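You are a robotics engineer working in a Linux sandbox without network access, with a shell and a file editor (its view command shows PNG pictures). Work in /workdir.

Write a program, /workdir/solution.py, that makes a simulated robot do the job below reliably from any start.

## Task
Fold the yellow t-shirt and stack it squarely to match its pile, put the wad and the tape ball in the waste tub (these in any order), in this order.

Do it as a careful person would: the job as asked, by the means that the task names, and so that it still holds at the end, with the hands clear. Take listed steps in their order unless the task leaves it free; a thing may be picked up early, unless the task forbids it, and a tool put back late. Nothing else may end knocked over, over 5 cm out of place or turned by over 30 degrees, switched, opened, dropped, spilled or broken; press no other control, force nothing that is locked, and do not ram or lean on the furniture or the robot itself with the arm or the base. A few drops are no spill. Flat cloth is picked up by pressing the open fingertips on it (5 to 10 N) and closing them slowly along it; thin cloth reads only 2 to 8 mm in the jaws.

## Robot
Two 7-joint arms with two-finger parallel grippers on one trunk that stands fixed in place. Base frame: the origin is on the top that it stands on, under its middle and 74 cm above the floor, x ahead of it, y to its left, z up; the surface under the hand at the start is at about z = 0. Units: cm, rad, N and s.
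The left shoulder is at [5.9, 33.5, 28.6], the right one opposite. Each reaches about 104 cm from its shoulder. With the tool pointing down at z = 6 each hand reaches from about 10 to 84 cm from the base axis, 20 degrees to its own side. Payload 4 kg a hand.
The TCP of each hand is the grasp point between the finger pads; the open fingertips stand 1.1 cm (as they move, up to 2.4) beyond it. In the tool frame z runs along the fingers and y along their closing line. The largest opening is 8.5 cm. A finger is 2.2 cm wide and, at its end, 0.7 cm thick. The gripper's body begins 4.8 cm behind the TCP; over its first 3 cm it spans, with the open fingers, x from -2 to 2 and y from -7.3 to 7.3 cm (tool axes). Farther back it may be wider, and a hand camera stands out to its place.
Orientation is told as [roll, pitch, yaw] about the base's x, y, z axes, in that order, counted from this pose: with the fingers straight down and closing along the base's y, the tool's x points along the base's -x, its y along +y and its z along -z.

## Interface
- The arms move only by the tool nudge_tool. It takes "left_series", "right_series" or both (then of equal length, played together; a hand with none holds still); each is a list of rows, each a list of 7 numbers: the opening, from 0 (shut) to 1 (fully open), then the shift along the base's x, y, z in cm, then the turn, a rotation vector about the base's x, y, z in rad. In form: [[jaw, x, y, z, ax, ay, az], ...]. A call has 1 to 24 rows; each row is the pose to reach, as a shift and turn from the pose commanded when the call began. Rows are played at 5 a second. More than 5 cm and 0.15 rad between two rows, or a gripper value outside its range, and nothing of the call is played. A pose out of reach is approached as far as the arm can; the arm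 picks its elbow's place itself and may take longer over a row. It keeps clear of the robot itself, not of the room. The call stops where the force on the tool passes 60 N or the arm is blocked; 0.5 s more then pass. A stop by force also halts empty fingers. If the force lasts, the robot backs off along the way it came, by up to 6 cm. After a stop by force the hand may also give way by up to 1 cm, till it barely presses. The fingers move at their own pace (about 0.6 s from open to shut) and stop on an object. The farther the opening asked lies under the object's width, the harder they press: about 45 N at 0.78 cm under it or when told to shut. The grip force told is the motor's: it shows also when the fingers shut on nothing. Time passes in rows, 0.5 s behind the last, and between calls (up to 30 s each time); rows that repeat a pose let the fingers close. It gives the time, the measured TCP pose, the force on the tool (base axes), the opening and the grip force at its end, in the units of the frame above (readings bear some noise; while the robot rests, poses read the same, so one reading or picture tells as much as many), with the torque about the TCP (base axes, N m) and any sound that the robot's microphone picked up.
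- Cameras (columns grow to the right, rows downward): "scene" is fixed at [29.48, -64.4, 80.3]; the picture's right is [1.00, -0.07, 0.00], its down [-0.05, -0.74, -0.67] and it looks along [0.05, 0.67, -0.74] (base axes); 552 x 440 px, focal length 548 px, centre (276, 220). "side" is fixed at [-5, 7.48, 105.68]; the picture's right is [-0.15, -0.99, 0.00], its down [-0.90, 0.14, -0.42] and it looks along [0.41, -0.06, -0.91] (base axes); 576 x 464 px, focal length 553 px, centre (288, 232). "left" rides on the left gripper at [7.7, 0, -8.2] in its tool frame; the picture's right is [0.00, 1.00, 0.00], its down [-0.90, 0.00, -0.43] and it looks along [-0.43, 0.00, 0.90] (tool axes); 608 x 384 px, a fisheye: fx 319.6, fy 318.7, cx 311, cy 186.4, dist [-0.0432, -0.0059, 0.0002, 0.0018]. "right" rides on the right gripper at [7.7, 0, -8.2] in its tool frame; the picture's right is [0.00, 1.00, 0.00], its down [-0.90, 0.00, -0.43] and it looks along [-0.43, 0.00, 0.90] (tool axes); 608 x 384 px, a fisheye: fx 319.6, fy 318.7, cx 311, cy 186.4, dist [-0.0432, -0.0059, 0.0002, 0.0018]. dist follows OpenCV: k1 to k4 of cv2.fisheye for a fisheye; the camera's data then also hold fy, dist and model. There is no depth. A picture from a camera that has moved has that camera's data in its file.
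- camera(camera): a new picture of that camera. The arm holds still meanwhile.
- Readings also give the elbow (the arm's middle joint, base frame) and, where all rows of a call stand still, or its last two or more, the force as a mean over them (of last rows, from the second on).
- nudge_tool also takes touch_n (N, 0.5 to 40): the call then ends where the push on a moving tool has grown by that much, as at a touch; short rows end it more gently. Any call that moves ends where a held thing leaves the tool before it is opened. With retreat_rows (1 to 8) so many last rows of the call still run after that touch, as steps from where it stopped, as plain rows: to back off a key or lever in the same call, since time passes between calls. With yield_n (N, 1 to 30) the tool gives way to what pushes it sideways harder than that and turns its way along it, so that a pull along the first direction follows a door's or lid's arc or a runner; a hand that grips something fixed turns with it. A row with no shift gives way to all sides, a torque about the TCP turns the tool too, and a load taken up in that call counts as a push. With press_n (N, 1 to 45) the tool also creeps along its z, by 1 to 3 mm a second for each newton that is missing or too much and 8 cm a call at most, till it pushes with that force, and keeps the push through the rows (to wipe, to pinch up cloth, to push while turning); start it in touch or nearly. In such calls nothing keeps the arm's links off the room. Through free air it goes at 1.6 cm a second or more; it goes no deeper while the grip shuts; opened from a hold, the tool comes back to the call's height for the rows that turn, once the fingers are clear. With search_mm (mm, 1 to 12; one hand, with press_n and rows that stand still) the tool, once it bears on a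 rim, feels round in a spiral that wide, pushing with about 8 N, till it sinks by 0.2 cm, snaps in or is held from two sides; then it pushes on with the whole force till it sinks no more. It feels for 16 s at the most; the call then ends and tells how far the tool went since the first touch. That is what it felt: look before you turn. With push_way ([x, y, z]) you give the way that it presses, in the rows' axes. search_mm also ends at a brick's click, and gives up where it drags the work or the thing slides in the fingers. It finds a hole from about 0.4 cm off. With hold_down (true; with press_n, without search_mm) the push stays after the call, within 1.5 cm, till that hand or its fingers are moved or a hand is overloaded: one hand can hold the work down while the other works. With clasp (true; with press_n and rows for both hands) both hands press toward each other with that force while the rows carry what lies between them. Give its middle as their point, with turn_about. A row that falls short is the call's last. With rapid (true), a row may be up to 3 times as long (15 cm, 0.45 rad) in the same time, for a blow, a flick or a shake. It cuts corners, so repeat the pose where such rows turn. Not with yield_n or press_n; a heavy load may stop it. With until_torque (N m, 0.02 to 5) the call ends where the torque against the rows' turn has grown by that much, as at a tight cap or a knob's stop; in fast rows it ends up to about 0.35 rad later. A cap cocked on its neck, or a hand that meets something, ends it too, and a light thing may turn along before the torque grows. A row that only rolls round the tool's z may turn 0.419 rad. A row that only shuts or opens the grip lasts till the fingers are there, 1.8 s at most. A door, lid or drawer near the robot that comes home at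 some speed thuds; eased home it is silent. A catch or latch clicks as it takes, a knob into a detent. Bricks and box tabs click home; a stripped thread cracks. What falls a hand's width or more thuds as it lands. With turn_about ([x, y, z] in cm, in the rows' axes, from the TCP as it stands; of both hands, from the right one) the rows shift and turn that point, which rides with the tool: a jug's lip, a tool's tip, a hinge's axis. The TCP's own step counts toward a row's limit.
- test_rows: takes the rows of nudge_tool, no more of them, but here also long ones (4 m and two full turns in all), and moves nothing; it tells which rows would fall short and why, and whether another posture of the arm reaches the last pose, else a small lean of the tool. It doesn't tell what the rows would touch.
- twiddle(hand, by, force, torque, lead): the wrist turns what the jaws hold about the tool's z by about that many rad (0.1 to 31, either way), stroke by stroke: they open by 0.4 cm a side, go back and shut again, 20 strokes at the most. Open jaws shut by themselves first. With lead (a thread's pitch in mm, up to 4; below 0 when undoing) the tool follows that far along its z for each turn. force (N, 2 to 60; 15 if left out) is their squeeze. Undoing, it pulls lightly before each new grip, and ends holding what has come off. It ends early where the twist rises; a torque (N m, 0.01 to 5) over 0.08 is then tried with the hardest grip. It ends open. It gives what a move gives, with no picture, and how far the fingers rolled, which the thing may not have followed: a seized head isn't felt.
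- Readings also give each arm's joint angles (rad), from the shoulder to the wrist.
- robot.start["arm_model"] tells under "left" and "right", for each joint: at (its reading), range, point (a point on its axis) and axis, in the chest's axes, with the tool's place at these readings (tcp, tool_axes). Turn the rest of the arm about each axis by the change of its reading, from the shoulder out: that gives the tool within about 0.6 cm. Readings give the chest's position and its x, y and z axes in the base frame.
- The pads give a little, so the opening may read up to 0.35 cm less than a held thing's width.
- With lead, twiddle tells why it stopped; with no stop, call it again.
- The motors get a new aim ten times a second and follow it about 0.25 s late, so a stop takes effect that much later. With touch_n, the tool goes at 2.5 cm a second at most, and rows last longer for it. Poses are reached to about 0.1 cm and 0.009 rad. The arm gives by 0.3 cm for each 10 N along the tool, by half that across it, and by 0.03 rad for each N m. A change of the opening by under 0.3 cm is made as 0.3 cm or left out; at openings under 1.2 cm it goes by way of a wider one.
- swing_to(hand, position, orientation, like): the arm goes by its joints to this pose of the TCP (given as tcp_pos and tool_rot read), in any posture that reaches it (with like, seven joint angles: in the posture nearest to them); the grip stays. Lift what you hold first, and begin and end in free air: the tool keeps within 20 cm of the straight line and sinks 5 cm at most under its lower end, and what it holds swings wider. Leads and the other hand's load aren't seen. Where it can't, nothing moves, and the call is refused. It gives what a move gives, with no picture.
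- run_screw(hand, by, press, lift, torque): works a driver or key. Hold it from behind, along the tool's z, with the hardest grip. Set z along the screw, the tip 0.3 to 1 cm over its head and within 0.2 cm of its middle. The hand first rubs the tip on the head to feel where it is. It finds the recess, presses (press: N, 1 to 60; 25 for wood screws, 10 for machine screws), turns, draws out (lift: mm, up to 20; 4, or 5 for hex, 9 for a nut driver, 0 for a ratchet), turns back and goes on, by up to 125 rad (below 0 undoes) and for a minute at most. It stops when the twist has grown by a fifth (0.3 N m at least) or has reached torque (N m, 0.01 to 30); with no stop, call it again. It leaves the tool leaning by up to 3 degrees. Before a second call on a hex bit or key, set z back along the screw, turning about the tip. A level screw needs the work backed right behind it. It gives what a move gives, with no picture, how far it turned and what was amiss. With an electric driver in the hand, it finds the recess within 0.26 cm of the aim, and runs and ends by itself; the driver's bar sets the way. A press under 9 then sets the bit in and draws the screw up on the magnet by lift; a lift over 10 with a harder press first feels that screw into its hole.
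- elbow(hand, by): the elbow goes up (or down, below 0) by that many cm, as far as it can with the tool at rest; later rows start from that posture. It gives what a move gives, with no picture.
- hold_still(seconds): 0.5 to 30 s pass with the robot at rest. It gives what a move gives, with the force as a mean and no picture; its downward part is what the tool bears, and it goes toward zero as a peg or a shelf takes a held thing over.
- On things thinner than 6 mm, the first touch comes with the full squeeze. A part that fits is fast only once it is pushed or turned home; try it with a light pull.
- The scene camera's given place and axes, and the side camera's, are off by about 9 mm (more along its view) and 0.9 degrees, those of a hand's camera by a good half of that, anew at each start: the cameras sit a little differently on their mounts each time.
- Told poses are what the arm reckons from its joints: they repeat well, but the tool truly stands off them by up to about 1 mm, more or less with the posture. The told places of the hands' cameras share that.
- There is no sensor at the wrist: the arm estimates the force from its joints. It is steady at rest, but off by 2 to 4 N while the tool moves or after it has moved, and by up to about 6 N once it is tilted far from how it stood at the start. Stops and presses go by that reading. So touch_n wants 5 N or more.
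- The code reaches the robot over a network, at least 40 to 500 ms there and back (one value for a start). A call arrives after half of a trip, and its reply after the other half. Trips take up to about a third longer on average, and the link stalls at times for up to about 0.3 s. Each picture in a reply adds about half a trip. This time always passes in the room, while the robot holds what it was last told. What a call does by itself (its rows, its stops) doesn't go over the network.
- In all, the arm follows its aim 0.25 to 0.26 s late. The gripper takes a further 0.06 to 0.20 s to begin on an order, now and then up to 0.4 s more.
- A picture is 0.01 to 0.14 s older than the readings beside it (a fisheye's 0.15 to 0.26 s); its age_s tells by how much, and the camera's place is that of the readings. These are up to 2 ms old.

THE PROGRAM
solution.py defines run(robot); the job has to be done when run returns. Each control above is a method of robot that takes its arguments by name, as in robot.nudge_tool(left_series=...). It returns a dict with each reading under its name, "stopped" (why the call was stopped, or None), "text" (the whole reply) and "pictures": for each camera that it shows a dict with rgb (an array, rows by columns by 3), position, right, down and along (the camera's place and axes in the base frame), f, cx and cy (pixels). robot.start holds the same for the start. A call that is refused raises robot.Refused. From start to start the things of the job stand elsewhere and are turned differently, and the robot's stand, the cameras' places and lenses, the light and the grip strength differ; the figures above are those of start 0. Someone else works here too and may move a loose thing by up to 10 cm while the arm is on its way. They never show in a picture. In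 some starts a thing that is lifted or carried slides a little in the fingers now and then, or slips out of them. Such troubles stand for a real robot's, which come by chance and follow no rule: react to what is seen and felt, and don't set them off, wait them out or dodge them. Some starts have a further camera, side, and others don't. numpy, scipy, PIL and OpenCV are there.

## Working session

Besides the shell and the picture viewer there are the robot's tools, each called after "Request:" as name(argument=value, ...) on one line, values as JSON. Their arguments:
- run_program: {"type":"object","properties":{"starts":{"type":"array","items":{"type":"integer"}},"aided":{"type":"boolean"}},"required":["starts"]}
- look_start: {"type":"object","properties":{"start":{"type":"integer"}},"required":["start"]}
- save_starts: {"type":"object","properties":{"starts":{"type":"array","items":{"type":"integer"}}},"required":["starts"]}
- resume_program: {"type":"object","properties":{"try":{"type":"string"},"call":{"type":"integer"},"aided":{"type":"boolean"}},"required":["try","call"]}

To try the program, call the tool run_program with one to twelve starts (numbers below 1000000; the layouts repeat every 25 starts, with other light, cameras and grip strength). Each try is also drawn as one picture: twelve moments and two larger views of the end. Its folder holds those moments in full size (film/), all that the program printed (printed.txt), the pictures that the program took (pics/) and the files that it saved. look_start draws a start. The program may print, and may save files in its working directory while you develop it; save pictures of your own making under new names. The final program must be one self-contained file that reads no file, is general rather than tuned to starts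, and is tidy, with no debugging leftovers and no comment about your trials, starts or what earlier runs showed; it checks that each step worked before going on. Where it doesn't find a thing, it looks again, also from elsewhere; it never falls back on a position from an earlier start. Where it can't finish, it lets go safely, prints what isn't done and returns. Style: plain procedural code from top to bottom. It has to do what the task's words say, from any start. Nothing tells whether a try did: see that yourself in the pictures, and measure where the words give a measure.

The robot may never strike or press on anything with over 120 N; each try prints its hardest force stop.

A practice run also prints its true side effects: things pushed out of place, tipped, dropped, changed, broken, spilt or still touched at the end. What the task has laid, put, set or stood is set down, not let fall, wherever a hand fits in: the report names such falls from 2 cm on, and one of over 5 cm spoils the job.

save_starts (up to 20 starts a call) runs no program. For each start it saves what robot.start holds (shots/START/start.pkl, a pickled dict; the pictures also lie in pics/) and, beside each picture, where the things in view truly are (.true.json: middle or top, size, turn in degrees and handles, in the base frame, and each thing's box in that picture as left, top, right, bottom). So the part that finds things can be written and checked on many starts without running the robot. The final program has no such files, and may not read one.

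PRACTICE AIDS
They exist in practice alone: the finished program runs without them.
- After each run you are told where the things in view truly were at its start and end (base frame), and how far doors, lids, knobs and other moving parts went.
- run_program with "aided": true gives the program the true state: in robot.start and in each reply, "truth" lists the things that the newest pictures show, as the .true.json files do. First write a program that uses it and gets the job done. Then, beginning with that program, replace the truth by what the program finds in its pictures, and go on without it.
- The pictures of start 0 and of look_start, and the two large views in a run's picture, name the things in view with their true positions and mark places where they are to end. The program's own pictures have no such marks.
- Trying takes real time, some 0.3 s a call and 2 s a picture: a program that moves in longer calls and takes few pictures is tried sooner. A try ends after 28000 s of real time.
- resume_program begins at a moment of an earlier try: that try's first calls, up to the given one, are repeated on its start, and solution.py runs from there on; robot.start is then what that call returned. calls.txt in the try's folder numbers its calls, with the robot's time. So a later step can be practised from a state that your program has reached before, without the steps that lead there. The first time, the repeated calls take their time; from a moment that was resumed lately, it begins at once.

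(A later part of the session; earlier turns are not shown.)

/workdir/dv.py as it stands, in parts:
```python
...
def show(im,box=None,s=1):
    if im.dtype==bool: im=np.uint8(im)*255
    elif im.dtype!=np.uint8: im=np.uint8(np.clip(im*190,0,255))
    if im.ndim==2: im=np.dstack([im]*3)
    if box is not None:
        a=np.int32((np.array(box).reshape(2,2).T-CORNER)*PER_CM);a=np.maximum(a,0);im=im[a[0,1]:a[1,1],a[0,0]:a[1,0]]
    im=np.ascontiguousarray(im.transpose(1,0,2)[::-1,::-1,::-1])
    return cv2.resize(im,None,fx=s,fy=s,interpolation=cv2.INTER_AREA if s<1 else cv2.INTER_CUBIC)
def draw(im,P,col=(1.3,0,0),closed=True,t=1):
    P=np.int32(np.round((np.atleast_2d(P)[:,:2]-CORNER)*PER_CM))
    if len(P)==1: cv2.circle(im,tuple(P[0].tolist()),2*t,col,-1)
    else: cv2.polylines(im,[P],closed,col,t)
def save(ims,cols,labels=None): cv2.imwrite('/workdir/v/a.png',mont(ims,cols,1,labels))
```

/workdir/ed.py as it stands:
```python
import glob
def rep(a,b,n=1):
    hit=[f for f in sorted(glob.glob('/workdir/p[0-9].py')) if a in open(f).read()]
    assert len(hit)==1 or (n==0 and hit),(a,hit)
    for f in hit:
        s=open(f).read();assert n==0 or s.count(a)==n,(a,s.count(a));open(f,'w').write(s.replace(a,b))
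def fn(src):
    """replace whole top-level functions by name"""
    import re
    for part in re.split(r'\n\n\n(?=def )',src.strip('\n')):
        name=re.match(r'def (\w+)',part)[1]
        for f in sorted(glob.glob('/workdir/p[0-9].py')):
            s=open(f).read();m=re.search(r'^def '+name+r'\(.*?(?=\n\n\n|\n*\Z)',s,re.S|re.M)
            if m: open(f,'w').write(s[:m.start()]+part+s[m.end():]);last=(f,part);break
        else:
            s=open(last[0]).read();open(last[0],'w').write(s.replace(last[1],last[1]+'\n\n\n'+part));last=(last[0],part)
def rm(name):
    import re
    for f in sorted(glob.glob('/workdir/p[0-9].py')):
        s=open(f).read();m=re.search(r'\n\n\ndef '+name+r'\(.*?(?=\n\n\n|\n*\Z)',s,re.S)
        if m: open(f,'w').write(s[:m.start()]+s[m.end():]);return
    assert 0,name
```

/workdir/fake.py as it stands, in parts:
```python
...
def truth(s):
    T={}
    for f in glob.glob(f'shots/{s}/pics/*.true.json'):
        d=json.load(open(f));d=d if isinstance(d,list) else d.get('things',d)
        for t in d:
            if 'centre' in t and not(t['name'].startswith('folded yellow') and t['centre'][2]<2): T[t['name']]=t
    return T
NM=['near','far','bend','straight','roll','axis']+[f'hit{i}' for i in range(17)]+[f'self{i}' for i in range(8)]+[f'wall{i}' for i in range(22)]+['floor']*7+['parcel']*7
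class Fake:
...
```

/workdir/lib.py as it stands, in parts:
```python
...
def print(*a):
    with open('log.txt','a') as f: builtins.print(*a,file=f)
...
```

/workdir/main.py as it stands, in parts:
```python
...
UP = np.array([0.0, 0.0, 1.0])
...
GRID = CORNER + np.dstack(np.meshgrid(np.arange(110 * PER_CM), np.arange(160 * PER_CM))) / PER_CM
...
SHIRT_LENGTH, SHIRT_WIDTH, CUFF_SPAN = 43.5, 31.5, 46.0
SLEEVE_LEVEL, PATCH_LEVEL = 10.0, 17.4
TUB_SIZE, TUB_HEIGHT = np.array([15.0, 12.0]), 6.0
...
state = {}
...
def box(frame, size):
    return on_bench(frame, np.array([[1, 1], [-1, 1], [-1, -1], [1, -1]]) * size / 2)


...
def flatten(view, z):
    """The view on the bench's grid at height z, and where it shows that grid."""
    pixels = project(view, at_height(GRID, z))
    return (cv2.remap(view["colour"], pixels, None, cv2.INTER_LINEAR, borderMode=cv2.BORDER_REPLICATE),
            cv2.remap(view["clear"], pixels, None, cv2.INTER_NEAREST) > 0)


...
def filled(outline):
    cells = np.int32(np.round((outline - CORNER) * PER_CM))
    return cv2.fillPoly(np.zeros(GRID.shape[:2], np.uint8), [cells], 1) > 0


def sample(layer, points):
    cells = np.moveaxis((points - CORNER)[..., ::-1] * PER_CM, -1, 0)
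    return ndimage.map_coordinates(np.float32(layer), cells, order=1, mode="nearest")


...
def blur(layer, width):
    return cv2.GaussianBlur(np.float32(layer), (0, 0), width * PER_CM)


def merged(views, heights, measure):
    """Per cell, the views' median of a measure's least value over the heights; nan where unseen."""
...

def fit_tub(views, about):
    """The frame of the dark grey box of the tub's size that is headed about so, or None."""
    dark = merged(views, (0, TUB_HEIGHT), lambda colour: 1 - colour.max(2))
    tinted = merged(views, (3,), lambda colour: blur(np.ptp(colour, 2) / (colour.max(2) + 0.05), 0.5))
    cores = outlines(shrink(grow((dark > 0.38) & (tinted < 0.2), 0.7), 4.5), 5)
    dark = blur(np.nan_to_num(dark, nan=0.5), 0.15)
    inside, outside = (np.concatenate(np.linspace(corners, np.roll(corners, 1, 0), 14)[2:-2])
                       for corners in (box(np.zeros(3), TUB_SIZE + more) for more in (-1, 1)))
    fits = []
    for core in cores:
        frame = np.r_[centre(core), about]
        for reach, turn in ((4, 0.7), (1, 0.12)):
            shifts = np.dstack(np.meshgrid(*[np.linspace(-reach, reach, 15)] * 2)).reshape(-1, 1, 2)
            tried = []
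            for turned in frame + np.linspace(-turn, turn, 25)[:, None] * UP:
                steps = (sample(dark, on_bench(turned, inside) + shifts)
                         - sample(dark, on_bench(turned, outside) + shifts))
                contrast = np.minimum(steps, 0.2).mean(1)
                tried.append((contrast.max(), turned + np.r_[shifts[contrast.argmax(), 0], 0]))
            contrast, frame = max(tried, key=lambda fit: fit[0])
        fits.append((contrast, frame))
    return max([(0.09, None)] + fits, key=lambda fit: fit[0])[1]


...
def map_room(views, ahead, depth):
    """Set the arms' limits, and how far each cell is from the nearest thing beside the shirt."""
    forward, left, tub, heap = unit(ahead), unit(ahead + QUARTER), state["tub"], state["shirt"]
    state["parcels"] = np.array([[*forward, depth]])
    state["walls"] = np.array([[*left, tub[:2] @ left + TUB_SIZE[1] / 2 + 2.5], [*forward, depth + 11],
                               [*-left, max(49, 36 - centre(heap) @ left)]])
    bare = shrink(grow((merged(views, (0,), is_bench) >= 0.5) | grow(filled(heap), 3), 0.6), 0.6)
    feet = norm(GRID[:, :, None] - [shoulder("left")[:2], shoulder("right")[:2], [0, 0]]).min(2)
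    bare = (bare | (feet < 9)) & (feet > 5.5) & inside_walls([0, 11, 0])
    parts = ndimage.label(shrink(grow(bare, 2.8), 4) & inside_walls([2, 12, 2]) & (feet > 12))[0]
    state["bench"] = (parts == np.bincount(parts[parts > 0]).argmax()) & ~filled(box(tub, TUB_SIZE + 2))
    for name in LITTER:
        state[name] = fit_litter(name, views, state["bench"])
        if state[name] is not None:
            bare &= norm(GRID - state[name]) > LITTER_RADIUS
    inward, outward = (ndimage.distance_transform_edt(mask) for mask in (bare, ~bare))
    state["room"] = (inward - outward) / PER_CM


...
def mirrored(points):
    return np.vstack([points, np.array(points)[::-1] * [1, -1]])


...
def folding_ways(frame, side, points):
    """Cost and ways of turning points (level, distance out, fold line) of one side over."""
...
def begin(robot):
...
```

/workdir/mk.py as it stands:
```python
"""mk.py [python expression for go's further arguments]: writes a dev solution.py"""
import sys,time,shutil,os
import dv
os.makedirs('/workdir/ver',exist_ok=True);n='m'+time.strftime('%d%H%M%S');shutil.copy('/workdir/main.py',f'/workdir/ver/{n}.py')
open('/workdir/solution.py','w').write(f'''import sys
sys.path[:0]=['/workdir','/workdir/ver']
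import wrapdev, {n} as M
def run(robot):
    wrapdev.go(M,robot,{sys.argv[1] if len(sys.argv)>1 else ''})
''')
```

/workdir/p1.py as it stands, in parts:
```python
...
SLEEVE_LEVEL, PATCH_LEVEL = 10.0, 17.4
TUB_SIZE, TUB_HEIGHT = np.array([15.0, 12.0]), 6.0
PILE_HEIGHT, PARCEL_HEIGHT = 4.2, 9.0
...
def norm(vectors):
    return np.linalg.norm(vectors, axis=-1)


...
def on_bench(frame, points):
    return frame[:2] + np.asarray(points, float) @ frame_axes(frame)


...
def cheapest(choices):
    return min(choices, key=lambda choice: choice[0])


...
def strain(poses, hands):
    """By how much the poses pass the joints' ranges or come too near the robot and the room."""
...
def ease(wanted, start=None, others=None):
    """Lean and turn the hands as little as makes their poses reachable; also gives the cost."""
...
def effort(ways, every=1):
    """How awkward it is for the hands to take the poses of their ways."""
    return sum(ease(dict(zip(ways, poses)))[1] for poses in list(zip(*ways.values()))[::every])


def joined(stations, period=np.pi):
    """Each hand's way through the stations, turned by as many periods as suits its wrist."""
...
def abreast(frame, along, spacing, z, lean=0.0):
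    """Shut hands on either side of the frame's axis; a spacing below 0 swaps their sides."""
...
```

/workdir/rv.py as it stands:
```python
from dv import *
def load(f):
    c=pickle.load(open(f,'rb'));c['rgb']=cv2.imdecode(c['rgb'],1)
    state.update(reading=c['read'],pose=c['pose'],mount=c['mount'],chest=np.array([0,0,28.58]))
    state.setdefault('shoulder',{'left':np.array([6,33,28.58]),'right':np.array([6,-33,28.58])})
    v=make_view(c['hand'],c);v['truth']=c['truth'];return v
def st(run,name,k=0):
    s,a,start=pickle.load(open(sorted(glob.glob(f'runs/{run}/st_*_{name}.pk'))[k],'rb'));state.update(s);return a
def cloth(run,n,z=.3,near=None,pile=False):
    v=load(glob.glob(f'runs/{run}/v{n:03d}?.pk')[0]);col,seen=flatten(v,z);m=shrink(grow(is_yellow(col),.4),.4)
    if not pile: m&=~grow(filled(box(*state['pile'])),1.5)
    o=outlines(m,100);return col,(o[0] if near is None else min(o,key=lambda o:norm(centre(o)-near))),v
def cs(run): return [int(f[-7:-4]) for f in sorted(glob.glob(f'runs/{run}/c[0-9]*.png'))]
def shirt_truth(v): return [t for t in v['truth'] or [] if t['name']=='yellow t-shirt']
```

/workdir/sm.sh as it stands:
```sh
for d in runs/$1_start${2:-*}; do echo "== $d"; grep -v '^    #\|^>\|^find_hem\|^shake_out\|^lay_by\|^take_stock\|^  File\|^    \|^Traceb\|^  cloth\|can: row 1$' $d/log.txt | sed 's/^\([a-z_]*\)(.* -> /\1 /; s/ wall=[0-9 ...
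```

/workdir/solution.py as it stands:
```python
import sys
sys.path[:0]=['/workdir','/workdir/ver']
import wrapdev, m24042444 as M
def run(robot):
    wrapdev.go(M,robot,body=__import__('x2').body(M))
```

Request:
run_program(starts=[1,6,8,13,16,17], aided=true)

```text
start 1: the program ran to its end; ended at 98 s after 32 calls; force stops 0; side effects: none; picture: runs/023_start1/film.png
truly, at the start (base frame, cm): yellow t-shirt middle [34.8, 1.6, 3.2], its own corners (two of the hem, then the upper outer ends) [[26.8, 1.8, 0.1], [34.1, 2.0, 0.1], [38.8, -8.7, 0.1], [30.0, 9.7, 0.1]], the middle of its top edge [42.9, -1.4, 0.5], 20% lying open; wad middle [57.2, 33.8, 1.8], turned -113.0 degrees; waste tub top [38.0, 72.7, 0.4], turned -90.0 degrees; tape ball middle [62.6, 46.0, 1.7], turned 3.0 degrees; folded yellow t-shirt middle [19.6, 51.5, 3.1], turned -81.0 degrees; folded yellow t-shirt middle [19.6, 52.4, 1.0], turned -83.0 degrees; waste tub middle [38.0, 72.7, 3.0], turned -90.0 degrees; green shorts middle [30.1, -34.2, 4.0], its own corners (two of the hem, then the upper outer ends) [[35.7, -52.6, 3.3], [37.3, -50.8, 4.2], [45.3, -39.5, 3.3], [45.3, -40.5, 4.3]], the middle of its top edge [46.1, -21.5, 4.9], 33% lying open; returned parcel middle [72.6, 12.0, 3.8], turned -89.0 degrees
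truly, at the end (base frame, cm): yellow t-shirt middle [34.8, 1.6, 3.2], its own corners (two of the hem, then the upper outer ends) [[26.8, 1.8, 0.1], [34.1, 2.0, 0.1], [38.8, -8.7, 0.1], [30.0, 9.7, 0.1]], the middle of its top edge [42.9, -1.4, 0.5], 20% lying open; wad middle [40.2, 73.3, 2.2], turned -115.0 degrees; waste tub top [38.1, 72.7, 0.4], turned -90.0 degrees; tape ball middle [62.6, 46.0, 1.7], turned 3.0 degrees; green shorts middle [30.1, -34.2, 4.0], its own corners (two of the hem, then the upper outer ends) [[35.7, -52.6, 3.3], [37.3, -50.8, 4.2], [45.3, -39.5, 3.3], [45.3, -40.5, 4.3]], the middle of its top edge [46.1, -21.5, 4.9], 33% lying open; folded green shorts middle [32.4, -36.9, 2.4], turned -89.0 degrees; folded green shorts middle [30.5, -37.2, 0.8], turned -91.0 degrees; returned parcel middle [72.6, -42.0, 5.5], turned -91.0 degrees; waste tub middle [38.1, 72.7, 3.0], turned -90.0 degrees; returned parcel middle [72.6, -15.0, 2.8], turned -88.0 degrees
ntimeError(trouble)
RuntimeError: the tub is not to be seen

start 6: the program ran to its end; ended at 97 s after 32 calls; force stops 0; side effects: none; picture: runs/023_start6/film.png
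truly, at the start (base frame, cm): yellow t-shirt middle [40.8, 0.6, 3.2], its own corners (two of the hem, then the upper outer ends) [[33.0, -0.5, 0.1], [40.1, 0.9, 0.1], [46.7, -8.7, 0.1], [34.6, 7.8, 0.1]], the middle of its top edge [49.4, -0.8, 0.5], 21% lying open; wad middle [53.5, 67.0, 1.8], turned -127.0 degrees; waste tub top [38.0, 72.7, 0.4], turned -90.0 degrees; tape ball middle [47.8, 34.6, 1.7], turned 78.0 degrees; folded yellow t-shirt middle [27.6, 42.7, 3.1], turned -95.0 degrees; folded yellow t-shirt middle [27.5, 42.6, 1.0], turned -98.0 degrees; waste tub middle [38.0, 72.7, 3.0], turned -90.0 degrees; returned parcel middle [72.6, 12.0, 3.8], turned -89.0 degrees
truly, at the end (base frame, cm): yellow t-shirt middle [40.8, 0.6, 3.2], its own corners (two of the hem, then the upper outer ends) [[33.0, -0.5, 0.1], [40.1, 0.9, 0.1], [46.7, -8.7, 0.1], [34.6, 7.8, 0.1]], the middle of its top edge [49.4, -0.8, 0.5], 21% lying open; wad middle [39.3, 73.5, 2.2], turned -134.0 degrees; waste tub top [38.1, 72.5, 0.4], turned -90.0 degrees; tape ball middle [47.8, 34.6, 1.7], turned 78.0 degrees; green shorts middle [30.1, -34.2, 4.0], its own corners (two of the hem, then the upper outer ends) [[35.7, -52.6, 3.3], [37.3, -50.8, 4.2], [45.3, -39.5, 3.3], [45.3, -40.5, 4.3]], the middle of its top edge [46.1, -21.5, 4.9], 33% lying open; folded green shorts middle [32.4, -36.9, 2.4], turned -89.0 degrees; folded green shorts middle [30.5, -37.2, 0.8], turned -91.0 degrees; returned parcel middle [72.6, -42.0, 5.5], turned -91.0 degrees; waste tub middle [38.1, 72.5, 3.0], turned -90.0 degrees; returned parcel middle [72.6, -15.0, 2.8], turned -88.0 degrees
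ntimeError(trouble)
RuntimeError: the tub is not to be seen

start 8: the program ran to its end; ended at 150 s after 53 calls; force stops 0; side effects: none; picture: runs/023_start8/film.png
truly, at the start (base frame, cm): yellow t-shirt middle [38.6, -34.3, 3.2], its own corners (two of the hem, then the upper outer ends) [[30.8, -35.7, 0.1], [37.9, -34.1, 0.1], [44.6, -43.6, 0.1], [32.2, -27.3, 0.1]], the middle of its top edge [47.2, -35.6, 0.5], 21% lying open; wad middle [47.3, 10.3, 1.8], turned -165.0 degrees; waste tub top [38.0, 37.7, 0.4], turned -90.0 degrees; tape ball middle [59.7, 18.8, 1.7], turned 20.0 degrees; waste tub middle [38.0, 37.7, 3.0], turned -90.0 degrees; returned parcel middle [72.6, -23.0, 3.8], turned -89.0 degrees; folded yellow t-shirt middle [21.4, 11.7, 3.1], turned -105.0 degrees; folded yellow t-shirt middle [21.2, 11.9, 1.0], turned -107.0 degrees; returned parcel middle [72.6, 32.0, 5.0], turned -88.0 degrees; returned parcel middle [72.6, 5.0, 3.0], turned -91.0 degrees; returned parcel middle [72.6, -50.0, 2.8], turned -88.0 degrees
truly, at the end (base frame, cm): yellow t-shirt middle [38.6, -34.3, 3.2], its own corners (two of the hem, then the upper outer ends) [[30.8, -35.7, 0.1], [37.9, -34.1, 0.1], [44.6, -43.6, 0.1], [32.2, -27.3, 0.1]], the middle of its top edge [47.2, -35.6, 0.5], 21% lying open; wad middle [40.9, 38.5, 2.2], turned -171.0 degrees; waste tub top [38.0, 37.7, 0.4], turned -90.0 degrees; tape ball middle [33.7, 38.4, 2.1], turned 20.0 degrees; returned parcel middle [72.6, -23.0, 3.8], turned -89.0 degrees; waste tub middle [38.0, 37.7, 3.0], turned -90.0 degrees; returned parcel middle [72.6, -50.0, 2.8], turned -88.0 degrees; green shorts middle [30.0, -69.2, 4.0], its own corners (two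 of the hem, then the upper outer ends) [[35.7, -87.6, 3.3], [37.3, -85.8, 4.2], [45.3, -74.5, 3.3], [45.3, -75.5, 4.3]], the middle of its top edge [46.1, -56.5, 4.9], 33% lying open; folded green shorts middle [32.4, -71.9, 2.4], turned -89.0 degrees; returned parcel middle [72.6, 32.0, 5.0], turned -88.0 degrees; folded green shorts middle [30.4, -72.2, 0.8], turned -91.0 degrees
ntimeError(trouble)
RuntimeError: the tub is not to be seen

start 13: the program ran to its end; ended at 98 s after 36 calls; force stops 0; side effects: none; picture: runs/023_start13/film.png
truly, at the start (base frame, cm): yellow t-shirt middle [9.3, -12.2, 3.2], its own corners (two of the hem, then the upper outer ends) [[3.4, -6.9, 0.1], [9.1, -11.5, 0.1], [5.7, -22.7, 0.1], [11.0, -2.9, 0.1]], the middle of its top edge [13.5, -19.8, 0.5], 21% lying open; wad middle [42.3, 15.0, 1.8], turned -69.0 degrees; waste tub top [57.1, 38.7, 0.4], turned -135.0 degrees; tape ball middle [48.6, 0.7, 1.7], turned 28.0 degrees; returned parcel middle [58.4, -8.9, 3.0], turned -136.0 degrees; folded yellow t-shirt middle [31.0, 33.1, 3.1], turned -138.0 degrees; returned parcel middle [38.6, -28.7, 3.8], turned -134.0 degrees; folded yellow t-shirt middle [30.9, 33.2, 1.0], turned -141.0 degrees; waste tub middle [57.1, 38.7, 3.0], turned -135.0 degrees; returned parcel middle [77.5, 10.2, 5.0], turned -133.0 degrees
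truly, at the end (base frame, cm): yellow t-shirt middle [9.3, -12.2, 3.2], its own corners (two of the hem, then the upper outer ends) [[3.4, -6.9, 0.1], [9.1, -11.5, 0.1], [5.7, -22.7, 0.1], [11.0, -2.9, 0.1]], the middle of its top edge [13.5, -19.8, 0.5], 21% lying open; wad middle [59.4, 37.2, 2.2], turned -70.0 degrees; waste tub top [57.1, 38.7, 0.4], turned -135.0 degrees; tape ball middle [48.6, 0.7, 1.7], turned 28.0 degrees; returned parcel middle [38.6, -28.7, 3.8], turned -134.0 degrees; returned parcel middle [58.4, -8.9, 3.0], turned -136.0 degrees; waste tub middle [57.1, 38.7, 3.0], turned -135.0 degrees; folded yellow t-shirt middle [31.0, 33.1, 3.1], turned -138.0 degrees; folded yellow t-shirt middle [30.9, 33.2, 1.0], turned -141.0 degrees; returned parcel middle [19.5, -47.8, 2.8], turned -133.0 degrees
ntimeError(trouble)
RuntimeError: the tub is not to be seen

start 16: the program ran to its end; ended at 162 s after 64 calls; force stops 0; side effects: none; picture: runs/023_start16/film.png
truly, at the start (base frame, cm): yellow t-shirt middle [34.4, -34.3, 3.2], its own corners (two of the hem, then the upper outer ends) [[26.5, -35.2, 0.1], [33.7, -34.0, 0.1], [40.0, -43.8, 0.1], [28.4, -26.9, 0.1]], the middle of its top edge [42.9, -36.0, 0.5], 20% lying open; wad middle [52.4, 2.5, 1.8], turned 148.0 degrees; waste tub top [33.0, 37.7, 0.4], turned -90.0 degrees; tape ball middle [55.0, 20.8, 1.7], turned 157.0 degrees; folded yellow t-shirt middle [27.5, 16.7, 3.1], turned -113.0 degrees; returned parcel middle [67.6, -23.0, 3.8], turned -89.0 degrees; folded yellow t-shirt middle [27.3, 17.5, 1.0], turned -115.0 degrees; waste tub middle [33.0, 37.7, 3.0], turned -90.0 degrees; returned parcel middle [67.6, 32.0, 5.0], turned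 -88.0 degrees; returned parcel middle [67.6, 5.0, 3.0], turned -91.0 degrees; returned parcel middle [67.6, -50.0, 2.8], turned -88.0 degrees
truly, at the end (base frame, cm): yellow t-shirt middle [34.4, -34.3, 3.2], its own corners (two of the hem, then the upper outer ends) [[26.5, -35.2, 0.1], [33.7, -34.0, 0.1], [40.0, -43.8, 0.1], [28.4, -26.9, 0.1]], the middle of its top edge [42.9, -36.0, 0.5], 20% lying open; wad middle [35.4, 38.4, 2.2], turned 154.0 degrees; waste tub top [33.0, 38.0, 0.4], turned -91.0 degrees; tape ball middle [28.3, 41.3, 2.1], turned 134.0 degrees; returned parcel middle [67.6, -23.0, 3.8], turned -89.0 degrees; returned parcel middle [67.6, -50.0, 2.8], turned -88.0 degrees; waste tub middle [33.0, 38.0, 3.0], turned -91.0 degrees; folded yellow t-shirt middle [27.5, 16.7, 3.1], turned -113.0 degrees; folded yellow t-shirt middle [27.3, 17.5, 1.0], turned -115.0 degrees; green shorts middle [25.0, -69.2, 4.0], its own corners (two of the hem, then the upper outer ends) [[30.7, -87.6, 3.3], [32.3, -85.8, 4.2], [40.3, -74.4, 3.3], [40.3, -75.5, 4.3]], the middle of its top edge [41.1, -56.5, 4.9], 33% lying open
ntimeError(trouble)
RuntimeError: the tub is not to be seen

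start 17: the program ran to its end; ended at 95 s after 32 calls; force stops 0; side effects: none; picture: runs/023_start17/film.png
truly, at the start (base frame, cm): yellow t-shirt middle [38.9, 2.3, 3.2], its own corners (two of the hem, then the upper outer ends) [[31.1, 1.4, 0.1], [38.3, 2.6, 0.1], [44.5, -7.2, 0.1], [33.0, 9.7, 0.1]], the middle of its top edge [47.4, 0.6, 0.5], 21% lying open; wad middle [53.1, 42.5, 1.8], turned -54.0 degrees; waste tub top [38.0, 72.7, 0.4], turned -90.0 degrees; tape ball middle [49.3, 54.5, 1.7], turned -84.0 degrees; folded yellow t-shirt middle [21.3, 52.1, 3.1], turned -84.0 degrees; folded yellow t-shirt middle [21.3, 52.8, 1.0], turned -87.0 degrees; waste tub middle [38.0, 72.7, 3.0], turned -90.0 degrees
truly, at the end (base frame, cm): yellow t-shirt middle [38.9, 2.3, 3.2], its own corners (two of the hem, then the upper outer ends) [[31.1, 1.4, 0.1], [38.3, 2.6, 0.1], [44.5, -7.2, 0.1], [33.0, 9.7, 0.1]], the middle of its top edge [47.4, 0.6, 0.5], 21% lying open; wad middle [40.4, 73.1, 2.2], turned -60.0 degrees; waste tub top [38.1, 72.6, 0.4], turned -91.0 degrees; tape ball middle [49.3, 54.5, 1.7], turned -84.0 degrees; green shorts middle [30.1, -34.2, 4.0], its own corners (two of the hem, then the upper outer ends) [[35.7, -52.6, 3.3], [37.3, -50.8, 4.2], [45.3, -39.5, 3.3], [45.3, -40.5, 4.3]], the middle of its top edge [46.1, -21.5, 4.9], 33% lying open; folded green shorts middle [32.4, -36.9, 2.4], turned -89.0 degrees; folded green shorts middle [30.5, -37.2, 0.8], turned -91.0 degrees; returned parcel middle [72.6, -42.0, 5.5], turned -91.0 degrees; waste tub middle [38.1, 72.6, 3.0], turned -91.0 degrees; returned parcel middle [72.6, -15.0, 2.8], turned -88.0 degrees
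ntimeError(trouble)
RuntimeError: the tub is not to be seen
```

```bash
cd /workdir && cat /tmp/fkout.txt; bash sm.sh 023 16; cat > t13.py <<'EOF'
from rv import *
ims=[]
for run in sorted(glob.glob('runs/'+sys.argv[1]+'_start*')):
    run=run[5:];st(run,'put_in_tub');t=state['tub'];n0=int(sorted(glob.glob(f'runs/{run}/st_*_put_in_tub.pk'))[0].split('st_')[-1][:3]);k=0
    for f in sorted(glob.glob(f'runs/{run}/v*l.pk')):
        if int(f[-7:-4])<=n0: continue
        v=load(f)
        if norm(v['place'][:2]-t[:2])>16 or v['place'][2]<30: continue
        k+=1
        if k>int(sys.argv[2]): break
        col,seen=flatten(v,6);col=col.copy();col[~seen]*=[1,.5,.5];g=fit_tub([v],t[2])
        if g is not None: draw(col,box(g,TUB_SIZE))
        ims.append((show(col,(t[0]-15,t[0]+15,t[1]-15,t[1]+15),1.1),run[9:]+' '+f[-7:-4]))
save([i[0] for i in ims],9,[i[1] for i in ims])
EOF
python t13.py 023 6
```

```text
   lay1 15 shake_out>lay_out>carry swlhit3=3.9 at=[8.9,-11.2,12.6,1.5,-0.1,-0.5] [8.9,-23.7,11.9,-1.5,-0.,-0.4]
   lay1 20 shake_out>lay_out>carry Lhit15=2.5 at=[47.6,-9.7,10.7,-0.6,0.1,-0.1] [17.3,15.7,10.7,-3.8,0.1,0.1]
   sides 44 fold_side>pinch Rparcel=6.9 at=[44.4,-4.7,1.5,1.2,-0.1,-0.2] [27.1,-28.4,2.,-3.2,0.1,-0.3]
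   sides 46 fold_side>carry Rparcel=3.9 at=[42.8,-3.8,4.2,1.,0.,0.] [26.,-27.7,2.9,-3.1,0.,-0.3]
13 rows 419 swings 59 300 [(([40., 12.]), -130), (([35., 15.]), -120)]
16 rows 393 swings 48 272 [(([  9.67, -33.47]), 13), (([13.01, -0.58]), -52)]
== runs/023_start16
see_litter [52.48 2.53] #12;pick_up True #18;see_tub ([33.03 38.41 -0.03], {hand,place,l}) #25; ! stopped in row 2 (left hand): the force on the tool changed by as much as was asked; the commanded pose now lies on the row's line, as far along as the tool got; ! STOP stopped in row 2 (left hand): the force on the tool changed by as much as was asked; the commanded pose now lies on the row's line, as far along as the tool got;see_tub ([33.26 40.89 -0.1 ], {hand,place,l}) #36;lies_in_tub True #36;put_in_tub None #36;see_litter [55.34 20.64] #38;pick_up True #44;see_tub ([33.12 40.63 -0.01], {hand,place,l}) #51; ! stopped in row 1 (left hand): the force on the tool changed by as much as was asked; the commanded pose now lies on the row's line, as far along as the tool got; ! STOP stopped in row 1 (left hand): the force on the tool changed by as much as was asked; the commanded pose now lies on the row's line, as far along as the tool got;RuntimeError: the tub is not to be seen;;END wall 205;
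```

View /workdir/v/a.png

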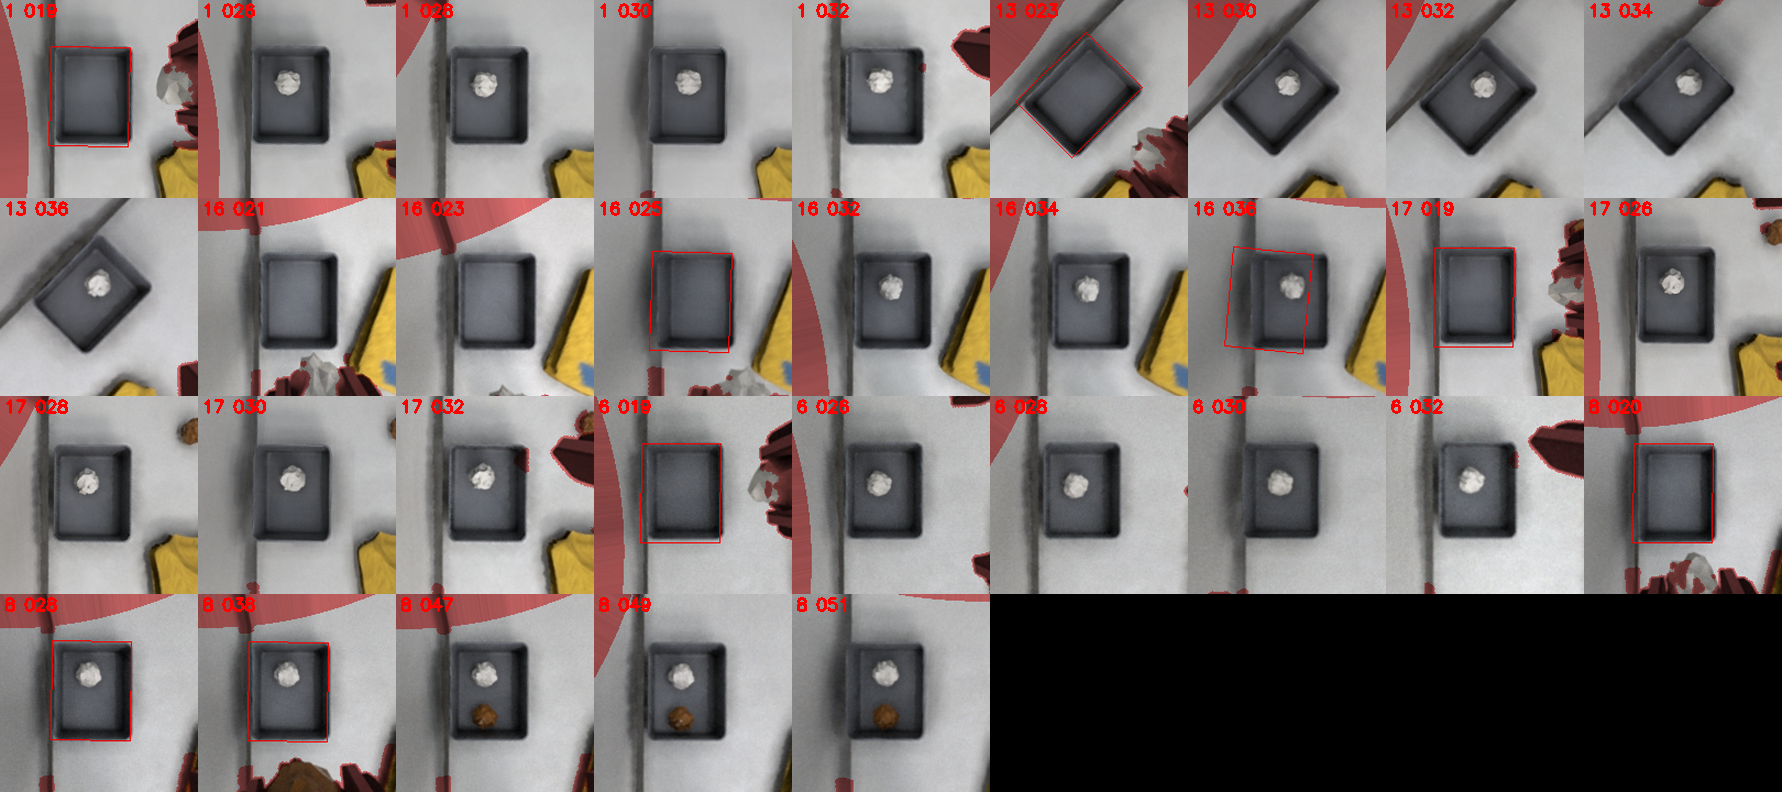

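```bash
cd /workdir && cat > e7.py <<'EOF'
from ed import *
rep('np.array([15.0, 12.0]), 6.0','np.array([14.6, 11.4]), 6.0')
rep('TUB_SIZE[1] / 2 + 2.5','TUB_SIZE[1] / 2 + 3')
fn('''
def fit_tub(views, about):
    """The frame of the dark grey box of the tub's size that is headed about so, or None."""
    dark = merged(views, (0, TUB_HEIGHT), lambda colour: 1 - colour.max(2))
    tinted = merged(views, (3,), lambda colour: blur(np.ptp(colour, 2) / (colour.max(2) + 0.05), 0.3))
    places = GRID[::2, ::2][blur((dark > 0.3) & (tinted < 0.25), 4)[::2, ::2] > 0.4, None]
    dark = blur(np.nan_to_num(dark, nan=0.5), 0.15)
    inside, outside = (np.concatenate(np.linspace(corners, np.roll(corners, 1, 0), 14)[2:-2])
                       for corners in (box(np.zeros(3), TUB_SIZE + more) for more in (-0.8, 0.9)))
    fits = [(-0.15, None)]
    for turned in (about + np.linspace(-0.6, 0.6, 31))[:, None] * UP if len(places) else []:
        steps = sample(dark, on_bench(turned, inside) + places) - sample(dark, on_bench(turned, outside) + places)
        sides = np.minimum(steps, 0.3).reshape(len(places), -1, 4).mean(1)
        contrast = sides.mean(1) + sides.min(1)
        fits.append((-contrast.max(), turned + np.r_[places[contrast.argmax(), 0], 0]))
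    state['dbg']=cheapest(fits[1:] or fits)[0]
    return cheapest(fits)[1]
''')
EOF
python e7.py; cat > t14.py <<'EOF'
from rv import *
from fake import truth
def err(g,n):
    T=truth(n);a=-np.pi/4*(n%25 in(12,13,18));s=f"{-state['dbg']:.2f}"
    return 'None/'+s if g is None else '%.1f,%.1f,%.0f/'%(*(g[:2]-T['waste tub']['centre'][:2]),np.degrees(g[2]-a))+s
for n in range(25):
    if not glob.glob(f'runs/010_start{n}/V.pk'): continue
    V,state['mount']=pickle.load(open(f'runs/010_start{n}/V.pk','rb'));print(n,err(fit_tub(V,-np.pi/4*(n in(12,13,18))),n),end='; ')
for run in sorted(glob.glob('runs/02[13]_start*')):
    run=run[5:];n=int(run[9:]);nm='put_in_tub' if run[:3]=='023' else 'spread_shirt';st(run,nm);t=state['tub'];n0=int(sorted(glob.glob(f'runs/{run}/st_*_{nm}.pk'))[0].split('st_')[-1][:3]);mt=state['mount'];a=-np.pi/4*(n in(12,13,18))
    V=[load(f) for f in sorted(glob.glob(f'runs/{run}/v*.pk')) if int(f[-7:-4])<=n0];state['mount']=mt;print('\n',run,err(fit_tub(V,a),n),end=' | ')
    for f in sorted(glob.glob(f'runs/{run}/v*l.pk')):
        if int(f[-7:-4])<=n0 or nm!='put_in_tub': continue
        v=load(f)
        if norm(v['place'][:2]-t[:2])<16 and v['place'][2]>30: print(err(fit_tub([v],a),n),end=' ')
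EOF
python t14.py
```

```text
0 -35.0,-43.0,21/0.23; 1 0.3,-0.0,0/0.33; 4 0.0,-0.7,0/0.19; 8 -38.7,-37.4,-30/0.17; 12 -0.1,-0.4,-2/0.20; 13 -0.1,-0.0,2/0.21; 16 -35.0,-37.7,-11/0.24; 18 -0.1,-0.0,0/0.22; 
 021_start0 0.0,-0.4,0/0.15 | 
 021_start1 -40.7,-74.4,14/0.23 | 
 021_start13 -0.4,-0.0,0/0.21 | 
 021_start16 None/0.14 | 
 021_start3 -38.7,-42.7,34/0.22 | 
 021_start8 0.0,-0.0,0/0.15 | 
 023_start1 -40.7,-74.4,23/0.23 | 0.3,-0.7,0/0.22 0.3,-0.4,0/0.28 0.0,-0.0,0/0.27 0.0,-0.4,-2/0.23 0.0,-0.0,-2/0.23 
 023_start13 -0.8,-0.0,0/0.21 | -0.4,-0.4,0/0.23 -0.4,-0.4,0/0.27 -0.4,-0.4,0/0.27 -0.4,-0.4,0/0.23 -0.4,-0.4,0/0.23 
 023_start16 None/0.13 | 0.3,0.3,-2/0.19 0.3,-0.0,0/0.24 0.0,0.6,0/0.16 0.0,-0.4,0/0.26 0.0,-0.0,0/0.23 0.0,-0.4,0/0.18 0.0,-0.0,0/0.27 0.0,-0.4,0/0.29 0.0,-0.4,-2/0.19 0.3,0.3,2/0.32 0.0,1.0,7/0.24 0.0,-0.4,-5/0.23 0.0,0.6,2/0.26 
 023_start17 -39.7,-73.4,32/0.22 | 0.0,-0.4,0/0.21 0.0,-0.7,-2/0.26 0.0,-0.4,0/0.24 0.0,-0.7,-2/0.23 0.0,-0.0,-2/0.23 
 023_start6 -39.7,-74.7,-2/0.24 | 0.0,-0.7,0/0.21 0.0,-0.7,0/0.30 0.0,-0.4,0/0.28 0.0,-0.7,-5/0.20 0.0,-0.4,0/0.24 
 023_start8 0.0,-0.4,0/0.16 | 0.3,-0.4,0/0.17 0.3,-0.4,0/0.20 0.3,0.6,0/0.20 0.0,-0.4,0/0.22 0.0,-0.0,-2/0.21 0.0,-0.4,-2/0.21 0.0,-2.0,0/0.24 
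```

```bash
cd /workdir && cat > t15.py <<'EOF'
from rv import *
from fake import truth
ims=[]
for run,k in (('023_start16',36),('023_start16',62),('023_start8',53),('023_start6',30),('023_start16',0),('021_start0',0),('023_start8',0)):
    n=int(run[9:]);nm='put_in_tub' if run[:3]=='023' else 'spread_shirt';st(run,nm);mt=state['mount'];t=truth(n)['waste tub']['centre']
    V=[load(f) for f in (sorted(glob.glob(f'runs/{run}/v*.pk'))[:6] if not k else glob.glob(f'runs/{run}/v{k:03d}l.pk'))];state['mount']=mt
    for H in ((0,6),(6,)):
        d=np.nan_to_num(merged(V,H,lambda c:1-c.max(2)));im=np.dstack([1-d]*3).astype(np.float32)*1.3
        for p in box(np.r_[t[:2],0],TUB_SIZE): draw(im,p)
        ims.append(show(im,(t[0]-12,t[0]+12,t[1]-12,t[1]+12),1.7))
save(ims[::2]+ims[1::2],7)
EOF
python t15.py
```

```text
(no output)
```

View /workdir/v/a.png

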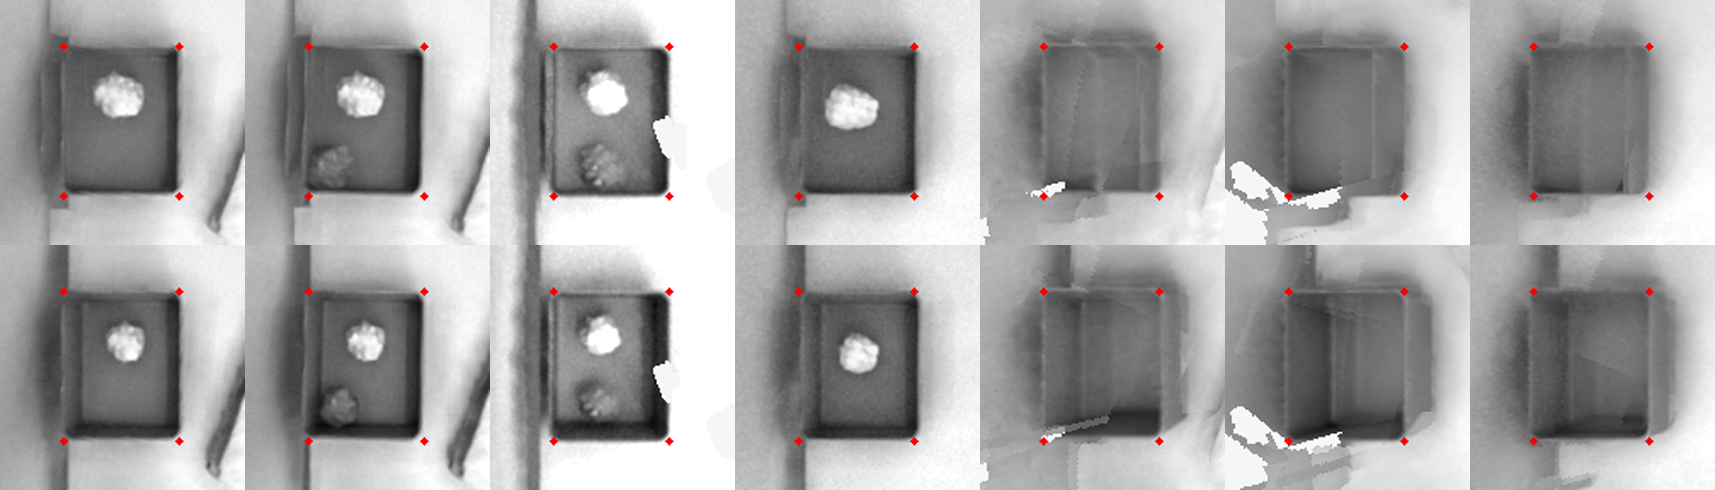

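```bash
cd /workdir && python - <<'EOF'
from ed import *
rep('np.array([14.6, 11.4]), 6.0','np.array([14.4, 11.4]), 6.0')
fn('''
def fit_tub(views, about):
    """The frame of the dark grey box of the tub's size that is headed about so, or None."""
    dark = merged(views, (0, TUB_HEIGHT), lambda colour: 1 - colour.max(2))
    tinted = merged(views, (3,), lambda colour: blur(np.ptp(colour, 2) / (colour.max(2) + 0.05), 0.3))
    likely = (blur((dark > 0.3) & (tinted < 0.25), 4) > 0.45) & (norm(GRID) > 20)
    places = GRID[::2, ::2][likely[::2, ::2], None]
    dark = blur(np.nan_to_num(dark, nan=0.5), 0.15)
    inside, outside = (np.concatenate(np.linspace(corners, np.roll(corners, 1, 0), 14)[1:-1])
                       for corners in (box(np.zeros(3), TUB_SIZE + more) for more in (-0.9, 0.9)))
    fits = [(-0.09, None)]
    for turned in (about + np.linspace(-0.6, 0.6, 31))[:, None] * UP if len(places) else []:
        steps = sample(dark, on_bench(turned, inside) + places) - sample(dark, on_bench(turned, outside) + places)
        # The side that is in the wall's shadow counts little.
        contrast = np.sort(np.minimum(steps, 0.3).reshape(len(places), -1, 4).mean(1)) @ [0.1, 0.3, 0.3, 0.3]
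        fits.append((-contrast.max(), turned + np.r_[places[contrast.argmax(), 0], 0]))
    state['dbg']=cheapest(fits[1:] or fits)[0]
    return cheapest(fits)[1]
''')
EOF
python t14.py | sed 's/-0\.0/0/g; s/0\.0,/0,/g'
```

```text
0 -0.3,0,0/0.19; 1 0.3,0,0/0.25; 4 0,-0.4,0/0.17; 8 0.3,0,0/0.18; 12 -0.1,-0.4,0/0.18; 13 -0.4,0.3,2/0.18; 16 -0.3,0.3,-2/0.15; 18 -0.1,0,0/0.19; 
 021_start0 0,-0.4,0/0.15 | 
 021_start1 0.3,0,0/0.18 | 
 021_start13 -0.4,0,0/0.18 | 
 021_start16 0,0,0/0.15 | 
 021_start3 -0.3,-0.4,0/0.15 | 
 021_start8 0,0,0/0.16 | 
 023_start1 0.3,0,0/0.17 | 0.3,-0.4,-2/0.23 0.3,-0.4,0/0.25 0.3,0,0/0.26 0.3,-0.4,0/0.24 0.3,0,-2/0.24 
 023_start13 -0.4,0,0/0.18 | -0.4,-0.7,0/0.24 -0.4,-0.4,0/0.25 -0.4,-0.4,0/0.26 -0.4,-0.4,0/0.23 -0.4,-0.4,0/0.27 
 023_start16 0,-0.4,0/0.14 | 0.3,0.3,0/0.25 0.3,0,0/0.25 0.3,-0.4,0/0.23 0.3,-0.4,0/0.25 0,0,0/0.26 0,-0.4,0/0.24 0.3,0.3,0/0.24 0,-0.4,0/0.28 0,-0.4,-2/0.25 0.3,0.3,0/0.26 0.3,0.3,0/0.26 0,0,-2/0.24 0.3,0.3,0/0.25 
 023_start17 0,-0.4,0/0.18 | 0.3,-0.4,0/0.23 0,-0.4,-2/0.25 0.3,-0.4,0/0.26 0,-0.4,-2/0.24 0.3,0,0/0.22 
 023_start6 -0.3,-0.7,0/0.18 | 0,-0.4,0/0.24 0,-0.7,0/0.25 0,-0.4,0/0.26 0,-0.4,0/0.23 0.3,-0.4,0/0.23 
 023_start8 0,0,0/0.16 | 0.3,-0.4,0/0.25 0.3,-0.4,0/0.25 0.3,-0.4,0/0.25 0.3,-0.4,0/0.26 0.3,0,0/0.26 0.3,0,0/0.24 0,0.3,-2/0.21 
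```

```bash
cd /workdir && python - <<'EOF'
from ed import *
rep("    state['dbg']=cheapest(fits[1:] or fits)[0]\n","")
EOF
cat > t16.py <<'EOF'
from rv import *
from fake import Fake,NM
begin(Fake(13));st('023_start13','put_in_tub')
fp=mirrored([[0, 6], [4, 13], [13, 20], [19, 16], [SHIRT_LENGTH + 3, 16]])
crowded = 0.3 * np.clip(2 - state["room"], 0, 4) ** 2 + 0.0015 * np.maximum(6 - state["room"], 0)
col=np.dstack([np.clip(state['room']/4+.4,0,1)]*3).astype(np.float32).copy()
for f,c in zip(([35,15,-120],[38,13,-126],[40,12,-131],[42,14,-131],[38,17,-125],[30,14,-112]),((1,0,0),(0,1,0),(0,0,1),(1,1,0),(0,1,1),(1,0,1))):
    f=np.array(f,float);f[2]=np.radians(f[2]);draw(col,on_bench(f,fp),c)
    folds = [(SLEEVE_LEVEL, 18, 10), (SHIRT_LENGTH - 2, 15, 10)]
    stacking = [abreast(f, along, 13, 2, 0.15) for along in (42, 7)]+[abreast(np.r_[31,33,-.84], 0, 14, 5.5, 0.15)]
    print(f,np.array([crowded[filled(on_bench(f,fp))].sum()/36,*[folding_ways(f,s,folds)[0] for s in(1,-1)],effort(joined(stacking,2*np.pi)),effort(joined([abreast(f,1,28,44),abreast(f,42,28,1)]))]))
print(state['pile'])
save([show(col,(-15,70,-50,55),1.3)],1)
EOF
python t16.py
```

```text
[35.   15.   -2.09] [1.33 4.   0.83 0.47 1.26]
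[38.  13.  -2.2] [2.55 6.56 1.76 0.48 1.55]
[40.   12.   -2.29] [7.5  7.76 3.17 0.23 3.32]
[42.   14.   -2.29] [45.52  7.65  6.3   0.48  6.54]
[38.   17.   -2.18] [25.7   2.16  5.6   0.21  4.76]
[30.   14.   -1.95] [22.73  5.48  1.67  0.94  1.58]
(array([30.61, 33.54, -0.82]), array([22.22, 18.71]))
```

View /workdir/v/a.png

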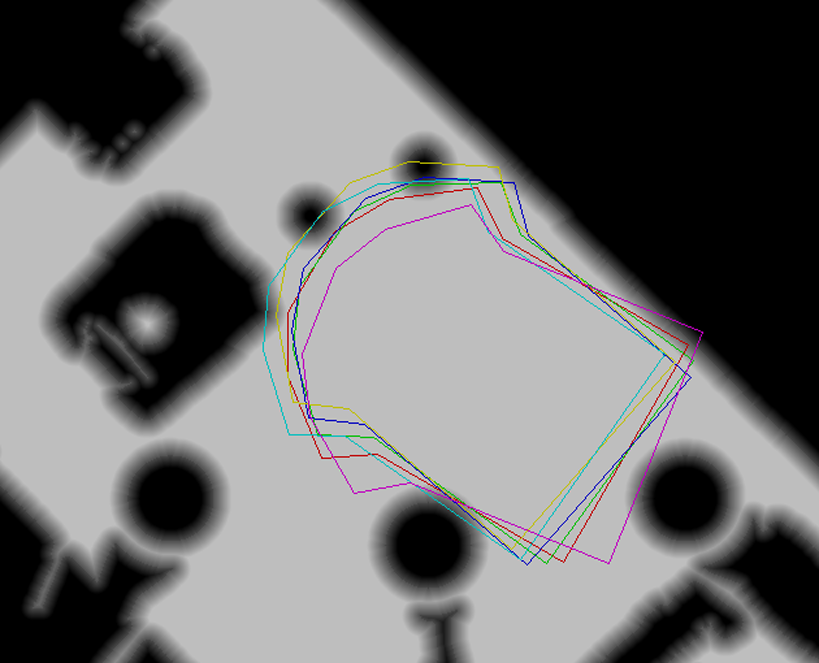

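```bash
cd /workdir && python - <<'EOF'
from rv import *
from fake import Fake,NM
begin(Fake(13));st('023_start13','put_in_tub');print(state['parcels'])
f=np.array([35,15,np.radians(-120)])
for d in (0,-.3,-.6,-1):
    state['parcels'][0,2]=42+d
    c,w=folding_ways(f,1,[(SLEEVE_LEVEL, 18, 10), (SHIRT_LENGTH - 2, 15, 10)])
    e,c=ease({h:w[h][0] for h in w});print(w['right'][0],e['right'],c,strain(e,['right'])[-7:])
EOF
```

```text
[[ 0.71 -0.7  42.25]]
[ 27.24 -28.44   0.    -2.09   0.     0.     0.  ] [ 27.24 -28.44   0.    -1.49   0.11  -0.68   0.  ] 4.050854526287024 [0.29 0.   0.   0.   0.   0.   0.  ]
[ 27.24 -28.44   0.    -2.09   0.     0.     0.  ] [ 27.24 -28.44   0.    -1.45   0.14  -0.68   0.  ] 4.529305669618102 [0.31 0.   0.   0.   0.   0.   0.  ]
[ 27.24 -28.44   0.    -2.09   0.     0.     0.  ] [ 27.24 -28.44   0.    -1.41   0.17  -0.67   0.  ] 5.0584341170685025 [0.33 0.   0.   0.   0.   0.   0.  ]
[ 27.24 -28.44   0.    -2.09   0.     0.     0.  ] [ 27.24 -28.44   0.    -1.35   0.21  -0.67   0.  ] 5.83649621455351 [0.36 0.   0.   0.   0.   0.   0.  ]
```

```bash
cd /workdir && python mk.py "limit=4"
```

```text
(no output)
```

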